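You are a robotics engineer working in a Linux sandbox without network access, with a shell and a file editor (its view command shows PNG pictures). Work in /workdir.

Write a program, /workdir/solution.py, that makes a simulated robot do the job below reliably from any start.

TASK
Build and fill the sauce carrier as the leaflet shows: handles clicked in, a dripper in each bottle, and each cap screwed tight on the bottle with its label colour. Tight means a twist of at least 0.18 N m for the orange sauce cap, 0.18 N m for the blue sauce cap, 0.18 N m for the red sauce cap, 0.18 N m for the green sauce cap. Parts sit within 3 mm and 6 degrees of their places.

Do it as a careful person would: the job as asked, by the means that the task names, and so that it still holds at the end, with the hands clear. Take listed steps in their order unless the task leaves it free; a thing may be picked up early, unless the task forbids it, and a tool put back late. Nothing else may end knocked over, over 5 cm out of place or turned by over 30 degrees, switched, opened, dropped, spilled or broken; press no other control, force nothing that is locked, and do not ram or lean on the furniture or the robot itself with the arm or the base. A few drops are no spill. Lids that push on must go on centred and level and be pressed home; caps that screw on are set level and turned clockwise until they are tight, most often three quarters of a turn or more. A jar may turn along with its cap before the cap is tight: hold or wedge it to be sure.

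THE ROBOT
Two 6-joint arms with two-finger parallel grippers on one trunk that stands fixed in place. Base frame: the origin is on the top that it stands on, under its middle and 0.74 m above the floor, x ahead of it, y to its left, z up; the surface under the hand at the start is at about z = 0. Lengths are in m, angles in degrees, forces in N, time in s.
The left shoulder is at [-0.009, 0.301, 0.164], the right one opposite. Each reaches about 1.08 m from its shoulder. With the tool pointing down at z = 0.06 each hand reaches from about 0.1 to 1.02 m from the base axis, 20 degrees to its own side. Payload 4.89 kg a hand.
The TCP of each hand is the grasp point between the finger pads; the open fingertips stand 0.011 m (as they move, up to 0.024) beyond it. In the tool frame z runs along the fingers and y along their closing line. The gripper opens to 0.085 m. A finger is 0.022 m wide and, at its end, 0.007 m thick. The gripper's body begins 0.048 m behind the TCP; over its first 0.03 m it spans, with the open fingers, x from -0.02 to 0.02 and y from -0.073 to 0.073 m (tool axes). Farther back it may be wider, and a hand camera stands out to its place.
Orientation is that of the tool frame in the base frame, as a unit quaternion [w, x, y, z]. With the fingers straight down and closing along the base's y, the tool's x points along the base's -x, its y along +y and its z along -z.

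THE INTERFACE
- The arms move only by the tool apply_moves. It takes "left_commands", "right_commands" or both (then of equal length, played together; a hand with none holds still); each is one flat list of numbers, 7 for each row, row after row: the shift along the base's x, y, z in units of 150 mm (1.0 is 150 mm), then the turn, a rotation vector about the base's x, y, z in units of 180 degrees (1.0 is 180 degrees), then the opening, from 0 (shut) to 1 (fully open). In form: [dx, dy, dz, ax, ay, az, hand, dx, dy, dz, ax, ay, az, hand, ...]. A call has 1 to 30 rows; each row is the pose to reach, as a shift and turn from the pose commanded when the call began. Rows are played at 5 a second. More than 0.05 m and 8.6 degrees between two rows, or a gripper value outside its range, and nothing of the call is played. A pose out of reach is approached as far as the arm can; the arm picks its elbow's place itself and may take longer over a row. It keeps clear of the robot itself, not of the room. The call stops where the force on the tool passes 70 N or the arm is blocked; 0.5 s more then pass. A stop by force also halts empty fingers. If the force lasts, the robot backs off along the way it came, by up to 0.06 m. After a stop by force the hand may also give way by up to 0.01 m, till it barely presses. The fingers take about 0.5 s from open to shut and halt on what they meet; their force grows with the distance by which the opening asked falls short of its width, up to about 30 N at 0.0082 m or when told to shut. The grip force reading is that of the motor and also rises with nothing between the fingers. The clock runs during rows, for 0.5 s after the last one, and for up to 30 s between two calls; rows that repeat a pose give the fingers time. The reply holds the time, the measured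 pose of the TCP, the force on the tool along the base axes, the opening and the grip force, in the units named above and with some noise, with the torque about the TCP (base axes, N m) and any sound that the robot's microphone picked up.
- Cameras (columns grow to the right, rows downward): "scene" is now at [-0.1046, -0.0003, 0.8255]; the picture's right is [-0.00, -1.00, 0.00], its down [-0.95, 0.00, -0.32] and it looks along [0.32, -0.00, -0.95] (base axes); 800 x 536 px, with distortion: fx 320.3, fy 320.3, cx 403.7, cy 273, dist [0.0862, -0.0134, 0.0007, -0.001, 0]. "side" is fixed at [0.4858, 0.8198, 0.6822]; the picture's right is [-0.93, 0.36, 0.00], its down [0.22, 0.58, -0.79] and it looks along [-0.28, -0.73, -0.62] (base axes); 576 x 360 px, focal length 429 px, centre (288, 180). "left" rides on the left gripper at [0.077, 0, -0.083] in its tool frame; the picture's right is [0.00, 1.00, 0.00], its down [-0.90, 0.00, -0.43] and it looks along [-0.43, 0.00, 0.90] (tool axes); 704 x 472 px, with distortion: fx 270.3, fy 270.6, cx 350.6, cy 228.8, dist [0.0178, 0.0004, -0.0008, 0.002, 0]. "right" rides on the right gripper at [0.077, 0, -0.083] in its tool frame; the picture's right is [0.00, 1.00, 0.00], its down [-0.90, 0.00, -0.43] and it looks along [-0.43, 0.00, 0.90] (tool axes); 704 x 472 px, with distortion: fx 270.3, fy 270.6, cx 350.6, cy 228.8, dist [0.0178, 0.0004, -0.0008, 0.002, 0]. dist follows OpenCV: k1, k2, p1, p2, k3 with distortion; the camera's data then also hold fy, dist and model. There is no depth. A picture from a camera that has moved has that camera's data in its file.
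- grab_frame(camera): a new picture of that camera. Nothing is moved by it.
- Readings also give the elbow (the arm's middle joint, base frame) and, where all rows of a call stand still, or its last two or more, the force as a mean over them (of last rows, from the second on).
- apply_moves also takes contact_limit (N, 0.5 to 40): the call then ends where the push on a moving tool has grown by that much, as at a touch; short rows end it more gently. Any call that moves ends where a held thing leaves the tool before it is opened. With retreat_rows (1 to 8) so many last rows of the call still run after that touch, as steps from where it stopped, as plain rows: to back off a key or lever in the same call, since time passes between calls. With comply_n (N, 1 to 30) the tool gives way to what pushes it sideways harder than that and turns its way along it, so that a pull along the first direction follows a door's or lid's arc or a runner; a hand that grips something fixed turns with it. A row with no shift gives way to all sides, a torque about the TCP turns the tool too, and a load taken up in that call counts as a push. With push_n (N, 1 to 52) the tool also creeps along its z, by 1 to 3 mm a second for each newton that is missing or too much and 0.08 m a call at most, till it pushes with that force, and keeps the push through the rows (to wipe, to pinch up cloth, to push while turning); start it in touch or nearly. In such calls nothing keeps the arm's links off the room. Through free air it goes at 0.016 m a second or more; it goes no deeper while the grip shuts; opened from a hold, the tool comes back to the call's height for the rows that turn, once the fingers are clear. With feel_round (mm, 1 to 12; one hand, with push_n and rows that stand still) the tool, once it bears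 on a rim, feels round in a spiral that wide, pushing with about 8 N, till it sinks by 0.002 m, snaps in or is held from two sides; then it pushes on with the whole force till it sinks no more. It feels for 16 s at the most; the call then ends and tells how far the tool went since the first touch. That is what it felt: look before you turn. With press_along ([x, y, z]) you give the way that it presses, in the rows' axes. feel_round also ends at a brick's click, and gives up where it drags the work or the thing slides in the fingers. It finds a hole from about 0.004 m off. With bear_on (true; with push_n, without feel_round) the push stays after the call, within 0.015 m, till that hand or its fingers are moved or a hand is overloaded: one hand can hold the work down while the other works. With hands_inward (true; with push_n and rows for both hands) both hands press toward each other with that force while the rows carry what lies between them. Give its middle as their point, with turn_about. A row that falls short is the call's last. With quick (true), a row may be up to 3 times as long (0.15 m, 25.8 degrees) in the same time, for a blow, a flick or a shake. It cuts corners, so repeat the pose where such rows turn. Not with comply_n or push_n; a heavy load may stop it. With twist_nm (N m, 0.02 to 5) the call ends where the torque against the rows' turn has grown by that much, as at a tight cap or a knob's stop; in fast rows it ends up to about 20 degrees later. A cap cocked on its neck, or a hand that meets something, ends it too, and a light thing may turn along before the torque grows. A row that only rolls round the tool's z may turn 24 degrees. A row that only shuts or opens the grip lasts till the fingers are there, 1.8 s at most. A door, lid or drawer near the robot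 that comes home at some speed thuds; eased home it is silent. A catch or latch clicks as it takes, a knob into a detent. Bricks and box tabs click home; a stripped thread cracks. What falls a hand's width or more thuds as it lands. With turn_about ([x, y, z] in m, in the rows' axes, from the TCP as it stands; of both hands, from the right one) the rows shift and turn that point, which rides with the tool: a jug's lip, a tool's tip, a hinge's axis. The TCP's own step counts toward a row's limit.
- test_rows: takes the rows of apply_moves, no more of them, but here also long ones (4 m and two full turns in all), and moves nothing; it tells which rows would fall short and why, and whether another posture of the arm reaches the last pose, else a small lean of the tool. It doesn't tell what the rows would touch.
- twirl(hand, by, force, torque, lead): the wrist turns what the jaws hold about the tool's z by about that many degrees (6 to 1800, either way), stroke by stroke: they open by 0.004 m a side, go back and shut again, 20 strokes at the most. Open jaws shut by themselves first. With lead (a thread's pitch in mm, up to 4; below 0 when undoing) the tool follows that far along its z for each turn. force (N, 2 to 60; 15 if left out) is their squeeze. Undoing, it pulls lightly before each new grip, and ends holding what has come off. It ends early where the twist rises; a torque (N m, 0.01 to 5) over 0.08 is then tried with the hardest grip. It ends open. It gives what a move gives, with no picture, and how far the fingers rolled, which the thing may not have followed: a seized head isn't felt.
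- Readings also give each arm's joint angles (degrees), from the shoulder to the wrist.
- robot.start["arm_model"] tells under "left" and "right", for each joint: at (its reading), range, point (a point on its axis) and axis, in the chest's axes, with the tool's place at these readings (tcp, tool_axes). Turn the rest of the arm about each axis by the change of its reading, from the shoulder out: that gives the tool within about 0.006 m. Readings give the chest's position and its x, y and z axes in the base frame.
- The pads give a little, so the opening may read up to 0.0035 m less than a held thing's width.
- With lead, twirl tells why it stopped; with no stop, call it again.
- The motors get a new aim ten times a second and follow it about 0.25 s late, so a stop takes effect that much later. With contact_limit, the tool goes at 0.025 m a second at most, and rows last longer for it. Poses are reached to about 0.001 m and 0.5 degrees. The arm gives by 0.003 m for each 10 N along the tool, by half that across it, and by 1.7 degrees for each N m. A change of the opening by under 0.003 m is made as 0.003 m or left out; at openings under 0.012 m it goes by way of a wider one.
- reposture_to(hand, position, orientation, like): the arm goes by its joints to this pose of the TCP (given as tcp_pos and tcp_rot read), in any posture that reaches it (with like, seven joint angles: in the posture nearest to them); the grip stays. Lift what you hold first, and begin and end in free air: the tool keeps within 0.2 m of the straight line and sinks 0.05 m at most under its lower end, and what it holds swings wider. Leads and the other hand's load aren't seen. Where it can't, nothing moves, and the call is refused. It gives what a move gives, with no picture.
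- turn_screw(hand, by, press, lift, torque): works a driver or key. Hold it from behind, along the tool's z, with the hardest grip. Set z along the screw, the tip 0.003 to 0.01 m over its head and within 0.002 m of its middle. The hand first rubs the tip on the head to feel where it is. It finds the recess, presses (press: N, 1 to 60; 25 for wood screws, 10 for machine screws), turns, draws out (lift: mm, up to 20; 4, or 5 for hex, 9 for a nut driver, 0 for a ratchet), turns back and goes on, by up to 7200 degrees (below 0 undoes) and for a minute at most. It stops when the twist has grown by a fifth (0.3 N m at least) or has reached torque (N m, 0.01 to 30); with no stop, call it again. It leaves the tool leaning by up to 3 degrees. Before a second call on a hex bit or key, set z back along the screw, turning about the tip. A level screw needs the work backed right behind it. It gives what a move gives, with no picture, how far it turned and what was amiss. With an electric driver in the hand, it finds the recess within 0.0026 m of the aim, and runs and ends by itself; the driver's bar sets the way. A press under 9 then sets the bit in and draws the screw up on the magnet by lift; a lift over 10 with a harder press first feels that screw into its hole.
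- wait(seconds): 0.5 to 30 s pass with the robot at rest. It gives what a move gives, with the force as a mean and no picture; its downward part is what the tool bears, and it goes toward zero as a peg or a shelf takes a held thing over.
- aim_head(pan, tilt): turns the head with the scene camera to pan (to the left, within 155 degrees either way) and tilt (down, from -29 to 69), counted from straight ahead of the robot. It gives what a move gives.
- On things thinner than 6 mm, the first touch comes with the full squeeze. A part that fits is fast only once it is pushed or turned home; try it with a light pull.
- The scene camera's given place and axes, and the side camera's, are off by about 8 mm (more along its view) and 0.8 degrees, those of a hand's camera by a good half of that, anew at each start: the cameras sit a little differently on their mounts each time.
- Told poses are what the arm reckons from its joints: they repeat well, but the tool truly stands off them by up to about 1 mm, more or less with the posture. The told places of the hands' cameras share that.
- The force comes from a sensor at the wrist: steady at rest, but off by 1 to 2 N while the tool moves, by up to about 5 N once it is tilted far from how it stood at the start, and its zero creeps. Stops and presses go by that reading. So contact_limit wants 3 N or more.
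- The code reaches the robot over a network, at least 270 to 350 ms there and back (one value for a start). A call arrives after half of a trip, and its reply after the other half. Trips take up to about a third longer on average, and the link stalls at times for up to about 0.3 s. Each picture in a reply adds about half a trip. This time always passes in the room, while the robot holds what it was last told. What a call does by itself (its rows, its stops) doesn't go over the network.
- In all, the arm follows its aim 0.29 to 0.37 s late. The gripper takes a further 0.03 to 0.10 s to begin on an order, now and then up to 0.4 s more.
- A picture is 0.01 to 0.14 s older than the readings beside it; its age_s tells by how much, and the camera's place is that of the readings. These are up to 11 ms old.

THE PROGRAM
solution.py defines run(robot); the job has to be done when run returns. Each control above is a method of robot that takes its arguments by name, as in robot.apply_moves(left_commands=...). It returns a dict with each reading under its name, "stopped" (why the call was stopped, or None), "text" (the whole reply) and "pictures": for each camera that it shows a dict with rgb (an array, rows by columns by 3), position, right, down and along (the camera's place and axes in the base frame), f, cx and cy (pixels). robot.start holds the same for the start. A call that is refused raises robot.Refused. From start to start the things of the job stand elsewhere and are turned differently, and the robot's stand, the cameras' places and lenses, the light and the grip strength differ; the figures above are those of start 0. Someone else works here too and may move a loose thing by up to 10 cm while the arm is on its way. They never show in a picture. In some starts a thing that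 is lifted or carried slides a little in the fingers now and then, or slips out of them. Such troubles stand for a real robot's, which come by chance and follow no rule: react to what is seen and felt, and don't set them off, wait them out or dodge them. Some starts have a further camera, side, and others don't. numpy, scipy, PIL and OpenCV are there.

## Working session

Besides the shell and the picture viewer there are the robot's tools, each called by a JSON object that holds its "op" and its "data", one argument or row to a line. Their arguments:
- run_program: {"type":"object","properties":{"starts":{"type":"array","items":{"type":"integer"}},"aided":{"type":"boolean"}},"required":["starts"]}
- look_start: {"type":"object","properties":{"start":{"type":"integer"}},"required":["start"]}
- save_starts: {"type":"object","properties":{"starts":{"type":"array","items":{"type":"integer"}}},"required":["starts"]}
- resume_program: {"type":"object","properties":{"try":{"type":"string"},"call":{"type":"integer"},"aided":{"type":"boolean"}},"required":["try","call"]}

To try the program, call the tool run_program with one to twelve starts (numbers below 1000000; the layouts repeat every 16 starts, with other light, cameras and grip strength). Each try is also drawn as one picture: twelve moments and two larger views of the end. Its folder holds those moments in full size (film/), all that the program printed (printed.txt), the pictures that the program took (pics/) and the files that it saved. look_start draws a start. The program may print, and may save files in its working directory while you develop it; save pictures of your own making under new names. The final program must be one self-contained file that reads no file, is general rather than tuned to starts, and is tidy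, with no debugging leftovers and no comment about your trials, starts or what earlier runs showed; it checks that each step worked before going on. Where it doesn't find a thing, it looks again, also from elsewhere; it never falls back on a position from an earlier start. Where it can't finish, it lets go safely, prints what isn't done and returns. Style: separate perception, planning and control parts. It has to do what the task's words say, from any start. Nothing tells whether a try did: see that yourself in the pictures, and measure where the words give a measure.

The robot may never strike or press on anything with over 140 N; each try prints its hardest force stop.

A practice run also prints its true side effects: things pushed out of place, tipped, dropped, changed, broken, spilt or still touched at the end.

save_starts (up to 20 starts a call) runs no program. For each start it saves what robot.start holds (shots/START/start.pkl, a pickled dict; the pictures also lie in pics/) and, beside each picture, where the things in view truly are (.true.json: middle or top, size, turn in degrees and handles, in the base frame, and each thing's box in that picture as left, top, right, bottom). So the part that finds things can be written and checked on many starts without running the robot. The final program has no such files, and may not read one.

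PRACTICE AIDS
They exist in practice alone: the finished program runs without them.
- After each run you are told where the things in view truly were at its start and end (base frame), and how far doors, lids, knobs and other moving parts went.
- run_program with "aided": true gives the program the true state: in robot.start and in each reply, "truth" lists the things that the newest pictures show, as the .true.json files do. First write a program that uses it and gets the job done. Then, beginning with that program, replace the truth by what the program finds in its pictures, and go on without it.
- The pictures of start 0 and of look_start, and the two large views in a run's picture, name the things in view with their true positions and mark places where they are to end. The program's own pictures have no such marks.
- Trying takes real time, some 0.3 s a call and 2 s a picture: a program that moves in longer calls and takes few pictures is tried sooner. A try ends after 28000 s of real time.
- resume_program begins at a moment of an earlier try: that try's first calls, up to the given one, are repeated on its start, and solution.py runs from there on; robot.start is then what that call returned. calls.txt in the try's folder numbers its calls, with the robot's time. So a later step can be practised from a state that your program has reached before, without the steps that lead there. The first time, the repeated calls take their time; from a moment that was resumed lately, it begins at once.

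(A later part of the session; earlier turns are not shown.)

{"op": "run_program", "data": {
  "starts": [144,145,146,147,148,149,150,151,152,153,154,155]
}}

```text
start 144: the program ran to its end; ended at 1693 s after 737 calls; force stops 0; side effects: none; picture: runs/047_start144/film.png
truly, at the start (base frame, m): sauce carrier base middle [0.23, -0.019, 0.036], turned -34.0 degrees; notched side slat middle [0.406, 0.3, 0.032], turned -90.0 degrees; notched side slat middle [0.348, 0.3, 0.032], turned -90.0 degrees; divider middle [0.286, 0.388, 0.032], turned -90.0 degrees; divider middle [0.286, 0.3, 0.032], turned -90.0 degrees; divider middle [0.286, 0.212, 0.032], turned -90.0 degrees; comeback sauce bottle middle [0.25, -0.36, 0.075], turned -90.0 degrees; white dripper middle [0.39, -0.21, 0.015], turned -90.0 degrees; ranch sauce bottle middle [0.39, -0.36, 0.075], turned -90.0 degrees; white dripper middle [0.32, -0.21, 0.015], turned -90.0 degrees; hot pepper sauce bottle middle [-0.048, -0.181, 0.023], turned 44.0 degrees; white dripper middle [0.25, -0.21, 0.015], turned -90.0 degrees; green tomato sauce bottle middle [0.32, -0.36, 0.075], turned -90.0 degrees; white dripper middle [0.18, -0.21, 0.015], turned -90.0 degrees; wire carrier handle middle [0.206, 0.36, 0.041], turned 0.0 degrees; wire carrier handle middle [0.206, 0.24, 0.041], turned 0.0 degrees
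truly, at the end (base frame, m): sauce carrier base middle [0.231, -0.019, 0.036], turned -49.0 degrees; notched side slat middle [0.254, 0.001, 0.04], turned 131.0 degrees; notched side slat middle [0.207, -0.04, 0.04], turned -49.0 degrees; divider middle [0.268, -0.062, 0.04], turned -138.0 degrees; divider middle [0.193, 0.023, 0.04], turned -139.0 degrees; divider middle [0.23, -0.019, 0.04], turned -138.0 degrees; comeback sauce bottle middle [0.173, 0.045, 0.083], turned -132.0 degrees; white dripper middle [0.212, 0.002, 0.156], turned -169.0 degrees; ranch sauce bottle middle [0.211, 0.002, 0.083], turned -143.0 degrees; white dripper middle [0.249, -0.041, 0.156], turned 159.0 degrees; hot pepper sauce bottle middle [0.249, -0.041, 0.083], turned 32.0 degrees; white dripper middle [0.173, 0.045, 0.156], turned -174.0 degrees; green tomato sauce bottle middle [0.287, -0.083, 0.083], turned -168.0 degrees; white dripper middle [0.287, -0.083, 0.156], turned 148.0 degrees; wire carrier handle middle [0.316, -0.115, 0.089], turned -49.0 degrees; wire carrier handle middle [0.146, 0.077, 0.089], turned -48.0 degrees
Setback: the slat slipped out of the fingers.
The carrier is built and filled.

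start 145: the program ran to its end; ended at 1442 s after 672 calls; force stops 0; side effects: none; picture: runs/047_start145/film.png
truly, at the start (base frame, m): sauce carrier base middle [0.343, 0.135, 0.036], turned -131.0 degrees; notched side slat middle [0.455, 0.45, 0.032], turned -90.0 degrees; notched side slat middle [0.397, 0.45, 0.032], turned -90.0 degrees; divider middle [0.335, 0.538, 0.032], turned -90.0 degrees; divider middle [0.335, 0.45, 0.032], turned -90.0 degrees; divider middle [0.335, 0.362, 0.032], turned -90.0 degrees; comeback sauce bottle middle [0.3, -0.21, 0.075], turned -90.0 degrees; white dripper middle [0.44, -0.06, 0.015], turned -90.0 degrees; ranch sauce bottle middle [0.44, -0.21, 0.075], turned -90.0 degrees; white dripper middle [0.37, -0.06, 0.015], turned -90.0 degrees; hot pepper sauce bottle middle [0.218, -0.157, 0.075], turned -117.0 degrees; white dripper middle [0.3, -0.06, 0.015], turned -90.0 degrees; green tomato sauce bottle middle [0.37, -0.21, 0.075], turned -90.0 degrees; white dripper middle [0.23, -0.06, 0.015], turned -90.0 degrees; wire carrier handle middle [0.255, 0.51, 0.041], turned 0.0 degrees; orange sauce cap middle [0.37, -0.135, 0.019], turned -90.0 degrees
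truly, at the end (base frame, m): sauce carrier base middle [0.346, 0.137, 0.036], turned -132.0 degrees; notched side slat middle [0.368, 0.116, 0.04], turned -132.0 degrees; notched side slat middle [0.323, 0.156, 0.04], turned -132.0 degrees; divider middle [0.308, 0.093, 0.04], turned 138.0 degrees; divider middle [0.384, 0.178, 0.04], turned 138.0 degrees; divider middle [0.345, 0.136, 0.04], turned 138.0 degrees; comeback sauce bottle middle [0.403, 0.201, 0.083], turned -162.0 degrees; white dripper middle [0.365, 0.158, 0.156], turned 161.0 degrees; ranch sauce bottle middle [0.365, 0.158, 0.083], turned 175.0 degrees; white dripper middle [0.288, 0.073, 0.156], turned 140.0 degrees; hot pepper sauce bottle middle [0.326, 0.116, 0.083], turned 155.0 degrees; white dripper middle [0.402, 0.201, 0.156], turned -177.0 degrees; green tomato sauce bottle middle [0.288, 0.073, 0.083], turned 157.0 degrees; white dripper middle [0.326, 0.116, 0.156], turned 162.0 degrees; wire carrier handle middle [0.261, 0.041, 0.089], turned -131.0 degrees; wire carrier handle middle [0.43, 0.233, 0.089], turned 49.0 degrees
Setback: the fingers did not close on the cap.
The carrier is built and filled.

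start 146: the program ran to its end; ended at 1718 s after 810 calls; force stops 0; side effects: none; picture: runs/047_start146/film.png
truly, at the start (base frame, m): sauce carrier base middle [0.309, 0.59, 0.036], turned -91.0 degrees; notched side slat middle [0.405, 0.9, 0.032], turned -90.0 degrees; notched side slat middle [0.347, 0.9, 0.032], turned -90.0 degrees; divider middle [0.285, 0.988, 0.032], turned -90.0 degrees; divider middle [0.285, 0.9, 0.032], turned -90.0 degrees; divider middle [0.285, 0.812, 0.032], turned -90.0 degrees; comeback sauce bottle middle [0.251, 0.24, 0.075], turned -90.0 degrees; white dripper middle [0.391, 0.389, 0.015], turned -90.0 degrees; ranch sauce bottle middle [0.391, 0.239, 0.075], turned -90.0 degrees; white dripper middle [0.321, 0.39, 0.015], turned -90.0 degrees; hot pepper sauce bottle middle [0.039, 0.13, 0.023], turned 169.0 degrees; white dripper middle [0.251, 0.39, 0.015], turned -90.0 degrees; green tomato sauce bottle middle [0.321, 0.24, 0.075], turned -90.0 degrees; white dripper middle [0.181, 0.39, 0.015], turned -90.0 degrees; wire carrier handle middle [0.205, 0.96, 0.041], turned 0.0 degrees; wire carrier handle middle [0.205, 0.84, 0.041], turned 0.0 degrees
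truly, at the end (base frame, m): sauce carrier base middle [0.309, 0.592, 0.036], turned -91.0 degrees; notched side slat middle [0.34, 0.593, 0.04], turned -90.0 degrees; notched side slat middle [0.278, 0.593, 0.04], turned -90.0 degrees; divider middle [0.309, 0.536, 0.04], turned 180.0 degrees; divider middle [0.309, 0.649, 0.04], turned 180.0 degrees; divider middle [0.308, 0.593, 0.04], turned 180.0 degrees; comeback sauce bottle middle [0.31, 0.677, 0.083], turned -136.0 degrees; ranch sauce bottle middle [0.308, 0.62, 0.083], turned -139.0 degrees; hot pepper sauce bottle middle [0.309, 0.563, 0.083], turned -28.0 degrees; green tomato sauce bottle middle [0.307, 0.507, 0.083], turned -166.0 degrees; wire carrier handle middle [0.308, 0.464, 0.089], turned -91.0 degrees; wire carrier handle middle [0.31, 0.72, 0.089], turned -91.0 degrees; orange sauce cap middle [0.31, 0.677, 0.155], turned -6.0 degrees; blue sauce cap middle [0.308, 0.62, 0.155], turned 73.0 degrees; red sauce cap middle [0.309, 0.563, 0.155], turned -55.0 degrees; green sauce cap middle [0.307, 0.507, 0.155], turned -53.0 degrees
The carrier is built and filled.

start 147: the program ran to its end; ended at 1529 s after 672 calls; force stops 0; side effects: none; picture: runs/047_start147/film.png
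truly, at the start (base frame, m): sauce carrier base middle [0.332, 0.142, 0.036], turned -84.0 degrees; notched side slat middle [0.455, 0.45, 0.032], turned -90.0 degrees; notched side slat middle [0.397, 0.45, 0.032], turned -90.0 degrees; divider middle [0.335, 0.538, 0.032], turned -90.0 degrees; divider middle [0.335, 0.45, 0.032], turned -90.0 degrees; divider middle [0.335, 0.362, 0.032], turned -90.0 degrees; comeback sauce bottle middle [0.3, -0.21, 0.075], turned -90.0 degrees; white dripper middle [0.44, -0.06, 0.015], turned -90.0 degrees; ranch sauce bottle middle [0.44, -0.21, 0.075], turned -90.0 degrees; white dripper middle [0.37, -0.06, 0.015], turned -90.0 degrees; hot pepper sauce bottle middle [0.091, -0.132, 0.071], turned 27.0 degrees; white dripper middle [0.3, -0.06, 0.015], turned -90.0 degrees; green tomato sauce bottle middle [0.37, -0.21, 0.075], turned -90.0 degrees; white dripper middle [0.23, -0.06, 0.015], turned -90.0 degrees; wire carrier handle middle [0.255, 0.51, 0.041], turned 0.0 degrees; wire carrier handle middle [0.255, 0.39, 0.041], turned 0.0 degrees
truly, at the end (base frame, m): sauce carrier base middle [0.334, 0.143, 0.036], turned -84.0 degrees; notched side slat middle [0.364, 0.146, 0.04], turned -84.0 degrees; notched side slat middle [0.303, 0.14, 0.04], turned -84.0 degrees; divider middle [0.339, 0.087, 0.04], turned -174.0 degrees; divider middle [0.328, 0.2, 0.04], turned -174.0 degrees; divider middle [0.334, 0.143, 0.04], turned -174.0 degrees; comeback sauce bottle middle [0.325, 0.228, 0.083], turned -160.0 degrees; white dripper middle [0.342, 0.058, 0.156], turned 156.0 degrees; ranch sauce bottle middle [0.33, 0.172, 0.083], turned 169.0 degrees; white dripper middle [0.338, 0.115, 0.156], turned 170.0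 degrees; hot pepper sauce bottle middle [0.337, 0.115, 0.083], turned -43.0 degrees; white dripper middle [0.324, 0.228, 0.156], turned -174.0 degrees; green tomato sauce bottle middle [0.342, 0.058, 0.083], turned 171.0 degrees; white dripper middle [0.33, 0.172, 0.156], turned -176.0 degrees; wire carrier handle middle [0.32, 0.271, 0.089], turned -84.0 degrees; wire carrier handle middle [0.348, 0.016, 0.089], turned -84.0 degrees
Setback: the bottle slipped out of the fingers.
The carrier is built and filled.

start 148: the program ran to its end; ended at 1668 s after 735 calls; force stops 0; side effects: none; picture: runs/047_start148/film.png
truly, at the start (base frame, m): sauce carrier base middle [0.237, 0.013, 0.036], turned 163.0 degrees; notched side slat middle [0.406, 0.3, 0.032], turned -90.0 degrees; notched side slat middle [0.348, 0.3, 0.032], turned -90.0 degrees; divider middle [0.286, 0.388, 0.032], turned -90.0 degrees; divider middle [0.286, 0.3, 0.032], turned -90.0 degrees; divider middle [0.286, 0.212, 0.032], turned -90.0 degrees; comeback sauce bottle middle [0.25, -0.36, 0.075], turned -90.0 degrees; white dripper middle [0.39, -0.179, 0.014], turned 52.0 degrees; ranch sauce bottle middle [0.39, -0.36, 0.075], turned -90.0 degrees; white dripper middle [0.301, -0.176, 0.015], turned -125.0 degrees; hot pepper sauce bottle middle [0.369, -0.212, 0.026], turned 108.0 degrees; white dripper middle [0.25, -0.21, 0.015], turned -90.0 degrees; green tomato sauce bottle middle [0.32, -0.36, 0.075], turned -90.0 degrees; white dripper middle [0.18, -0.21, 0.015], turned -90.0 degrees; wire carrier handle middle [0.206, 0.36, 0.041], turned 0.0 degrees; wire carrier handle middle [0.206, 0.24, 0.041], turned 0.0 degrees
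truly, at the end (base frame, m): sauce carrier base middle [0.252, 0.008, 0.036], turned 150.0 degrees; notched side slat middle [0.237, -0.019, 0.04], turned -30.0 degrees; notched side slat middle [0.268, 0.034, 0.04], turned -30.0 degrees; divider middle [0.203, 0.037, 0.04], turned -120.0 degrees; divider middle [0.301, -0.02, 0.04], turned -120.0 degrees; divider middle [0.251, 0.008, 0.04], turned -121.0 degrees; comeback sauce bottle middle [0.326, -0.035, 0.083], turned -153.0 degrees; white dripper middle [0.178, 0.052, 0.156], turned -156.0 degrees; ranch sauce bottle middle [0.277, -0.006, 0.083], turned -153.0 degrees; white dripper middle [0.326, -0.035, 0.156], turned 130.0 degrees; hot pepper sauce bottle middle [0.228, 0.022, 0.083], turned 109.0 degrees; white dripper middle [0.277, -0.006, 0.156], turned 176.0 degrees; green tomato sauce bottle middle [0.178, 0.051, 0.083], turned -137.0 degrees; wire carrier handle middle [0.142, 0.073, 0.089], turned -30.0 degrees; wire carrier handle middle [0.362, -0.057, 0.089], turned -30.0 degrees; orange sauce cap middle [0.326, -0.035, 0.155], turned 2.0 degrees
The carrier is built and filled.

start 149: the program ran to its end; ended at 2347 s after 970 calls; force stops 0; side effects: none; picture: runs/047_start149/film.png
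truly, at the start (base frame, m): sauce carrier base middle [0.32, 0.119, 0.036], turned -20.0 degrees; notched side slat middle [0.455, 0.45, 0.032], turned -90.0 degrees; notched side slat middle [0.397, 0.45, 0.032], turned -90.0 degrees; divider middle [0.335, 0.538, 0.032], turned -90.0 degrees; divider middle [0.335, 0.45, 0.032], turned -90.0 degrees; divider middle [0.335, 0.362, 0.032], turned -90.0 degrees; comeback sauce bottle middle [0.3, -0.21, 0.075], turned -90.0 degrees; white dripper middle [0.44, -0.06, 0.015], turned -90.0 degrees; ranch sauce bottle middle [0.44, -0.21, 0.075], turned -90.0 degrees; white dripper middle [0.37, -0.06, 0.015], turned -90.0 degrees; hot pepper sauce bottle middle [0.095, -0.091, 0.071], turned 65.0 degrees; white dripper middle [0.3, -0.06, 0.015], turned -90.0 degrees; green tomato sauce bottle middle [0.37, -0.21, 0.075], turned -90.0 degrees; white dripper middle [0.23, -0.06, 0.015], turned -90.0 degrees; wire carrier handle middle [0.255, 0.39, 0.041], turned 0.0 degrees; orange sauce cap middle [0.37, -0.135, 0.019], turned -90.0 degrees
truly, at the end (base frame, m): sauce carrier base middle [0.322, 0.119, 0.036], turned -20.0 degrees; notched side slat middle [0.311, 0.091, 0.04], turned 160.0 degrees; notched side slat middle [0.332, 0.148, 0.04], turned 160.0 degrees; divider middle [0.375, 0.1, 0.04], turned -110.0 degrees; divider middle [0.268, 0.139, 0.04], turned -110.0 degrees; divider middle [0.322, 0.119, 0.04], turned -110.0 degrees; comeback sauce bottle middle [0.243, 0.149, 0.083], turned 168.0 degrees; white dripper middle [0.401, 0.089, 0.156], turned 145.0 degrees; ranch sauce bottle middle [0.293, 0.129, 0.083], turned 171.0 degrees; white dripper middle [0.348, 0.108, 0.156], turned 152.0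 degrees; hot pepper sauce bottle middle [0.348, 0.109, 0.083], turned -18.0 degrees; white dripper middle [0.294, 0.129, 0.156], turned 172.0 degrees; green tomato sauce bottle middle [0.401, 0.089, 0.083], turned 170.0 degrees; white dripper middle [0.243, 0.149, 0.156], turned 166.0 degrees; wire carrier handle middle [0.55, 0.399, 0.038], turned -43.0 degrees; wire carrier handle middle [0.202, 0.163, 0.089], turned 160.0 degrees
Setback: the divider slipped out of the fingers.
Setback: the handle slipped out of the fingers.
Setback: it can't find: handle.
Setback: it can't find: handle.
Setback: it can't find: handle.
Setback: it can't find: handle.
Setback: it can't find: handle.
Setback: it can't find: handle.
Setback: it can't find: handle.
Not done: handle.

start 150: the program ran to its end; ended at 1631 s after 698 calls; force stops 0; side effects: none; picture: runs/047_start150/film.png
truly, at the start (base frame, m): sauce carrier base middle [0.304, 0.518, 0.036], turned -158.0 degrees; notched side slat middle [0.454, 0.843, 0.032], turned -91.0 degrees; notched side slat middle [0.396, 0.843, 0.032], turned -91.0 degrees; divider middle [0.335, 0.932, 0.032], turned -91.0 degrees; divider middle [0.334, 0.844, 0.032], turned -91.0 degrees; divider middle [0.333, 0.756, 0.032], turned -91.0 degrees; comeback sauce bottle middle [0.3, 0.19, 0.075], turned -90.0 degrees; white dripper middle [0.44, 0.34, 0.015], turned -90.0 degrees; ranch sauce bottle middle [0.44, 0.19, 0.075], turned -90.0 degrees; white dripper middle [0.37, 0.34, 0.015], turned -90.0 degrees; hot pepper sauce bottle middle [0.243, 0.105, 0.071], turned -89.0 degrees; white dripper middle [0.3, 0.34, 0.015], turned -90.0 degrees; green tomato sauce bottle middle [0.37, 0.19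, 0.075], turned -90.0 degrees; white dripper middle [0.23, 0.34, 0.015], turned -90.0 degrees; wire carrier handle middle [0.255, 0.905, 0.041], turned -1.0 degrees; wire carrier handle middle [0.253, 0.785, 0.041], turned -1.0 degrees
truly, at the end (base frame, m): sauce carrier base middle [0.26, 0.614, 0.036], turned 175.0 degrees; notched side slat middle [0.258, 0.583, 0.04], turned -5.0 degrees; notched side slat middle [0.263, 0.644, 0.04], turned -5.0 degrees; divider middle [0.204, 0.619, 0.04], turned -94.0 degrees; divider middle [0.318, 0.609, 0.04], turned -94.0 degrees; divider middle [0.261, 0.613, 0.04], turned -95.0 degrees; comeback sauce bottle middle [0.346, 0.607, 0.083], turned -145.0 degrees; white dripper middle [0.176, 0.62, 0.156], turned -130.0 degrees; ranch sauce bottle middle [0.288, 0.611, 0.083], turned -127.0 degrees; white dripper middle [0.288, 0.611, 0.156], turned -155.0 degrees; hot pepper sauce bottle middle [0.232, 0.616, 0.083], turned -95.0 degrees; white dripper middle [0.346, 0.607, 0.156], turned -175.0 degrees; green tomato sauce bottle middle [0.176, 0.62, 0.083], turned -97.0 degrees; white dripper middle [0.231, 0.615, 0.156], turned -97.0 degrees; wire carrier handle middle [0.133, 0.624, 0.089], turned -4.0 degrees; wire carrier handle middle [0.388, 0.604, 0.089], turned -5.0 degrees
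Setback: the left arm does not see the base where it was.
The carrier is built and filled.

start 151: the program ran to its end; ended at 1544 s after 686 calls; force stops 0; side effects: none; picture: runs/047_start151/film.png
truly, at the start (base frame, m): sauce carrier base middle [0.312, 0.162, 0.036], turned -180.0 degrees; notched side slat middle [0.455, 0.45, 0.032], turned -90.0 degrees; notched side slat middle [0.397, 0.45, 0.032], turned -90.0 degrees; divider middle [0.335, 0.538, 0.032], turned -90.0 degrees; divider middle [0.335, 0.45, 0.032], turned -90.0 degrees; divider middle [0.335, 0.362, 0.032], turned -90.0 degrees; comeback sauce bottle middle [0.3, -0.21, 0.075], turned -90.0 degrees; white dripper middle [0.44, -0.06, 0.015], turned -90.0 degrees; ranch sauce bottle middle [0.44, -0.21, 0.075], turned -90.0 degrees; white dripper middle [0.37, -0.06, 0.015], turned -90.0 degrees; hot pepper sauce bottle middle [0.045, -0.095, 0.071], turned 179.0 degrees; white dripper middle [0.3, -0.06, 0.015], turned -90.0 degrees; green tomato sauce bottle middle [0.37, -0.21, 0.075], turned -90.0 degrees; white dripper middle [0.23, -0.06, 0.015], turned -90.0 degrees; wire carrier handle middle [0.255, 0.51, 0.041], turned 0.0 degrees; wire carrier handle middle [0.255, 0.39, 0.041], turned 0.0 degrees
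truly, at the end (base frame, m): sauce carrier base middle [0.314, 0.162, 0.036], turned -180.0 degrees; notched side slat middle [0.315, 0.131, 0.04], turned -180.0 degrees; notched side slat middle [0.315, 0.192, 0.04], turned -180.0 degrees; divider middle [0.258, 0.162, 0.04], turned -90.0 degrees; divider middle [0.372, 0.161, 0.04], turned -90.0 degrees; divider middle [0.315, 0.162, 0.04], turned -90.0 degrees; comeback sauce bottle middle [0.399, 0.162, 0.083], turned -168.0 degrees; white dripper middle [0.343, 0.162, 0.156], turned 164.0 degrees; ranch sauce bottle middle [0.343, 0.162, 0.083], turned 179.0 degrees; white dripper middle [0.399, 0.162, 0.156], turned 180.0 degrees; hot pepper sauce bottle middle [0.286, 0.161, 0.083], turned 101.0 degrees; white dripper middle [0.286, 0.161, 0.156], turned -178.0 degrees; green tomato sauce bottle middle [0.23, 0.162, 0.083], turned 167.0 degrees; white dripper middle [0.23, 0.162, 0.156], turned -154.0 degrees; wire carrier handle middle [0.186, 0.161, 0.089], turned -180.0 degrees; wire carrier handle middle [0.442, 0.163, 0.089], turned 0.0 degrees
Setback: the slat slid in the fingers.
The carrier is built and filled.

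start 152: the program ran to its end; ended at 1475 s after 692 calls; force stops 0; side effects: none; picture: runs/047_start152/film.png
truly, at the start (base frame, m): sauce carrier base middle [0.348, 0.253, 0.036], turned -131.0 degrees; notched side slat middle [0.455, 0.55, 0.032], turned -90.0 degrees; notched side slat middle [0.397, 0.55, 0.032], turned -90.0 degrees; divider middle [0.335, 0.638, 0.032], turned -90.0 degrees; divider middle [0.335, 0.55, 0.032], turned -90.0 degrees; divider middle [0.335, 0.462, 0.032], turned -90.0 degrees; comeback sauce bottle middle [0.3, -0.11, 0.075], turned -90.0 degrees; white dripper middle [0.44, 0.04, 0.015], turned -90.0 degrees; ranch sauce bottle middle [0.44, -0.11, 0.075], turned -90.0 degrees; white dripper middle [0.37, 0.04, 0.015], turned -90.0 degrees; hot pepper sauce bottle middle [0.149, -0.14, 0.071], turned -116.0 degrees; white dripper middle [0.3, 0.04, 0.015], turned -90.0 degrees; green tomato sauce bottle middle [0.37, -0.11, 0.075], turned -90.0 degrees; white dripper middle [0.23, 0.04, 0.015], turned -90.0 degrees; wire carrier handle middle [0.255, 0.61, 0.041], turned 0.0 degrees; wire carrier handle middle [0.255, 0.49, 0.041], turned 0.0 degrees
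truly, at the end (base frame, m): sauce carrier base middle [0.35, 0.254, 0.036], turned -132.0 degrees; notched side slat middle [0.373, 0.233, 0.04], turned -131.0 degrees; notched side slat middle [0.326, 0.274, 0.04], turned -132.0 degrees; divider middle [0.312, 0.211, 0.04], turned 138.0 degrees; divider middle [0.387, 0.296, 0.04], turned 138.0 degrees; divider middle [0.349, 0.254, 0.04], turned 139.0 degrees; comeback sauce bottle middle [0.407, 0.318, 0.083], turned -144.0 degrees; white dripper middle [0.407, 0.318, 0.156], turned -174.0 degrees; ranch sauce bottle middle [0.368, 0.275, 0.083], turned 162.0 degrees; white dripper middle [0.369, 0.275, 0.156], turned 164.0 degrees; hot pepper sauce bottle middle [0.331, 0.231, 0.083], turned -171.0 degrees; white dripper middle [0.331, 0.232, 0.156], turned -173.0 degrees; green tomato sauce bottle middle [0.292, 0.19, 0.083], turned -178.0 degrees; white dripper middle [0.293, 0.189, 0.156], turned -179.0 degrees; wire carrier handle middle [0.265, 0.157, 0.089], turned -132.0 degrees; wire carrier handle middle [0.434, 0.35, 0.089], turned 48.0 degrees
The carrier is built and filled.

start 153: the program ran to its end; ended at 1572 s after 708 calls; force stops 0; side effects: none; picture: runs/047_start153/film.png
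truly, at the start (base frame, m): sauce carrier base middle [0.309, 0.582, 0.036], turned 18.0 degrees; notched side slat middle [0.455, 0.85, 0.032], turned -90.0 degrees; notched side slat middle [0.397, 0.85, 0.032], turned -90.0 degrees; divider middle [0.335, 0.938, 0.032], turned -90.0 degrees; divider middle [0.335, 0.85, 0.032], turned -90.0 degrees; divider middle [0.335, 0.762, 0.032], turned -90.0 degrees; comeback sauce bottle middle [0.3, 0.19, 0.075], turned -90.0 degrees; white dripper middle [0.44, 0.34, 0.015], turned -90.0 degrees; ranch sauce bottle middle [0.44, 0.19, 0.075], turned -90.0 degrees; white dripper middle [0.37, 0.34, 0.015], turned -90.0 degrees; hot pepper sauce bottle middle [0.1, 0.165, 0.071], turned 31.0 degrees; white dripper middle [0.3, 0.34, 0.015], turned -90.0 degrees; green tomato sauce bottle middle [0.37, 0.19, 0.075], turned -90.0 degrees; white dripper middle [0.23, 0.34, 0.015], turned -90.0 degrees; wire carrier handle middle [0.255, 0.91, 0.041], turned 0.0 degrees; wire carrier handle middle [0.255, 0.79, 0.041], turned 0.0 degrees
truly, at the end (base frame, m): sauce carrier base middle [0.337, 0.59, 0.036], turned 4.0 degrees; notched side slat middle [0.335, 0.621, 0.04], turned -176.0 degrees; notched side slat middle [0.339, 0.56, 0.04], turned 4.0 degrees; divider middle [0.394, 0.594, 0.04], turned -86.0 degrees; divider middle [0.28, 0.587, 0.04], turned -86.0 degrees; divider middle [0.336, 0.589, 0.04], turned -86.0 degrees; comeback sauce bottle middle [0.252, 0.584, 0.083], turned -130.0 degrees; white dripper middle [0.252, 0.583, 0.156], turned -154.0 degrees; ranch sauce bottle middle [0.308, 0.587, 0.083], turned -141.0 degrees; white dripper middle [0.422, 0.595, 0.156], turned 172.0 degrees; hot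 pepper sauce bottle middle [0.364, 0.593, 0.083], turned 1.0 degrees; white dripper middle [0.307, 0.587, 0.156], turned -176.0 degrees; green tomato sauce bottle middle [0.422, 0.595, 0.083], turned -166.0 degrees; wire carrier handle middle [0.209, 0.581, 0.089], turned 4.0 degrees; wire carrier handle middle [0.465, 0.599, 0.089], turned 5.0 degrees; orange sauce cap middle [0.252, 0.584, 0.155], turned -18.0 degrees
Setback: the divider slipped out of the fingers.
The carrier is built and filled.

start 154: the program ran to its end; ended at 1666 s after 716 calls; force stops 0; side effects: none; picture: runs/047_start154/film.png
truly, at the start (base frame, m): sauce carrier base middle [0.333, 0.497, 0.036], turned -111.0 degrees; notched side slat middle [0.405, 0.8, 0.032], turned -90.0 degrees; notched side slat middle [0.347, 0.8, 0.032], turned -90.0 degrees; divider middle [0.285, 0.888, 0.032], turned -90.0 degrees; divider middle [0.285, 0.8, 0.032], turned -90.0 degrees; divider middle [0.285, 0.712, 0.032], turned -90.0 degrees; comeback sauce bottle middle [0.25, 0.14, 0.075], turned -90.0 degrees; white dripper middle [0.39, 0.29, 0.015], turned -90.0 degrees; ranch sauce bottle middle [0.39, 0.14, 0.075], turned -90.0 degrees; white dripper middle [0.32, 0.29, 0.015], turned -90.0 degrees; hot pepper sauce bottle middle [0.079, 0.103, 0.071], turned -165.0 degrees; white dripper middle [0.25, 0.29, 0.015], turned -90.0 degrees; green tomato sauce bottle middle [0.32, 0.14, 0.075], turned -90.0 degrees; white dripper middle [0.18, 0.29, 0.015], turned -90.0 degrees; wire carrier handle middle [0.205, 0.86, 0.041], turned 0.0 degrees; wire carrier handle middle [0.205, 0.74, 0.041], turned 0.0 degrees
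truly, at the end (base frame, m): sauce carrier base middle [0.335, 0.499, 0.036], turned -111.0 degrees; notched side slat middle [0.363, 0.487, 0.04], turned -111.0 degrees; notched side slat middle [0.306, 0.509, 0.04], turned -111.0 degrees; divider middle [0.355, 0.551, 0.04], turned 159.0 degrees; divider middle [0.335, 0.499, 0.04], turned 159.0 degrees; divider middle [0.315, 0.446, 0.04], turned 159.0 degrees; comeback sauce bottle middle [0.365, 0.578, 0.083], turned -145.0 degrees; white dripper middle [0.304, 0.419, 0.156], turned -166.0 degrees; ranch sauce bottle middle [0.345, 0.525, 0.083], turned -144.0 degrees; white dripper middle [0.345, 0.526, 0.156], turned -176.0 degrees; hot pepper sauce bottle middle [0.324, 0.472, 0.083], turned 173.0 degrees; white dripper middle [0.365, 0.578, 0.156], turned 155.0 degrees; green tomato sauce bottle middle [0.304, 0.419, 0.083], turned -157.0 degrees; white dripper middle [0.324, 0.472, 0.156], turned -154.0 degrees; wire carrier handle middle [0.289, 0.379, 0.089], turned -111.0 degrees; wire carrier handle middle [0.38, 0.618, 0.089], turned 69.0 degrees
Setback: the fingers did not close on the dripper.
The carrier is built and filled.

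start 155: the program ran to its end; ended at 1435 s after 669 calls; force stops 0; side effects: none; picture: runs/047_start155/film.png
truly, at the start (base frame, m): sauce carrier base middle [0.332, 0.155, 0.036], turned -91.0 degrees; notched side slat middle [0.455, 0.45, 0.032], turned -90.0 degrees; notched side slat middle [0.397, 0.45, 0.032], turned -90.0 degrees; divider middle [0.335, 0.538, 0.032], turned -90.0 degrees; divider middle [0.335, 0.45, 0.032], turned -90.0 degrees; divider middle [0.335, 0.362, 0.032], turned -90.0 degrees; comeback sauce bottle middle [0.3, -0.21, 0.075], turned -90.0 degrees; white dripper middle [0.44, -0.06, 0.015], turned -90.0 degrees; ranch sauce bottle middle [0.44, -0.21, 0.075], turned -90.0 degrees; white dripper middle [0.37, -0.06, 0.015], turned -90.0 degrees; hot pepper sauce bottle middle [0.084, -0.145, 0.071], turned -16.0 degrees; white dripper middle [0.3, -0.06, 0.015], turned -90.0 degrees; green tomato sauce bottle middle [0.37, -0.21, 0.075], turned -90.0 degrees; white dripper middle [0.23, -0.06, 0.015], turned -90.0 degrees; wire carrier handle middle [0.255, 0.51, 0.041], turned 0.0 degrees; wire carrier handle middle [0.255, 0.39, 0.041], turned 0.0 degrees
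truly, at the end (base frame, m): sauce carrier base middle [0.334, 0.155, 0.036], turned -91.0 degrees; notched side slat middle [0.304, 0.155, 0.04], turned -91.0 degrees; notched side slat middle [0.365, 0.153, 0.04], turned -91.0 degrees; divider middle [0.334, 0.097, 0.04], turned 178.0 degrees; divider middle [0.336, 0.212, 0.04], turned 178.0 degrees; divider middle [0.334, 0.155, 0.04], turned 178.0 degrees; comeback sauce bottle middle [0.335, 0.24, 0.083], turned -174.0 degrees; white dripper middle [0.331, 0.07, 0.156], turned 151.0 degrees; ranch sauce bottle middle [0.335, 0.183, 0.083], turned 175.0 degrees; white dripper middle [0.335, 0.24, 0.156], turned 177.0 degrees; hot pepper sauce bottle middle [0.334, 0.127, 0.083], turned -94.0 degrees; white dripper middle [0.335, 0.126, 0.156], turned 176.0 degrees; green tomato sauce bottle middle [0.331, 0.069, 0.083], turned 161.0 degrees; white dripper middle [0.335, 0.183, 0.156], turned 178.0 degrees; wire carrier handle middle [0.332, 0.027, 0.089], turned -91.0 degrees; wire carrier handle middle [0.336, 0.283, 0.089], turned 89.0 degrees
The carrier is built and filled.
```

```bash
cd /workdir; ls; ls runs | tail -15; cmp solution.py dev/solution_047.py && echo same; wc -l solution.py; ls runs/047_start149; cat runs/047_start149/printed.txt | tail -40
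```

```text
dev
pics
runs
shots
solution.py
src
start0
truth16.txt
046_start308
046_start320
046_start324
047_start144
047_start145
047_start146
047_start147
047_start148
047_start149
047_start150
047_start151
047_start152
047_start153
047_start154
047_start155
same
2700 solution.py
calls.txt
film
film.png
pics
printed.txt
solution.py
Setback: the divider slipped out of the fingers.
Setback: the handle slipped out of the fingers.
Setback: it can't find: handle.
Setback: it can't find: handle.
Setback: it can't find: handle.
Setback: it can't find: handle.
Setback: it can't find: handle.
Setback: it can't find: handle.
Setback: it can't find: handle.
Not done: handle.
```

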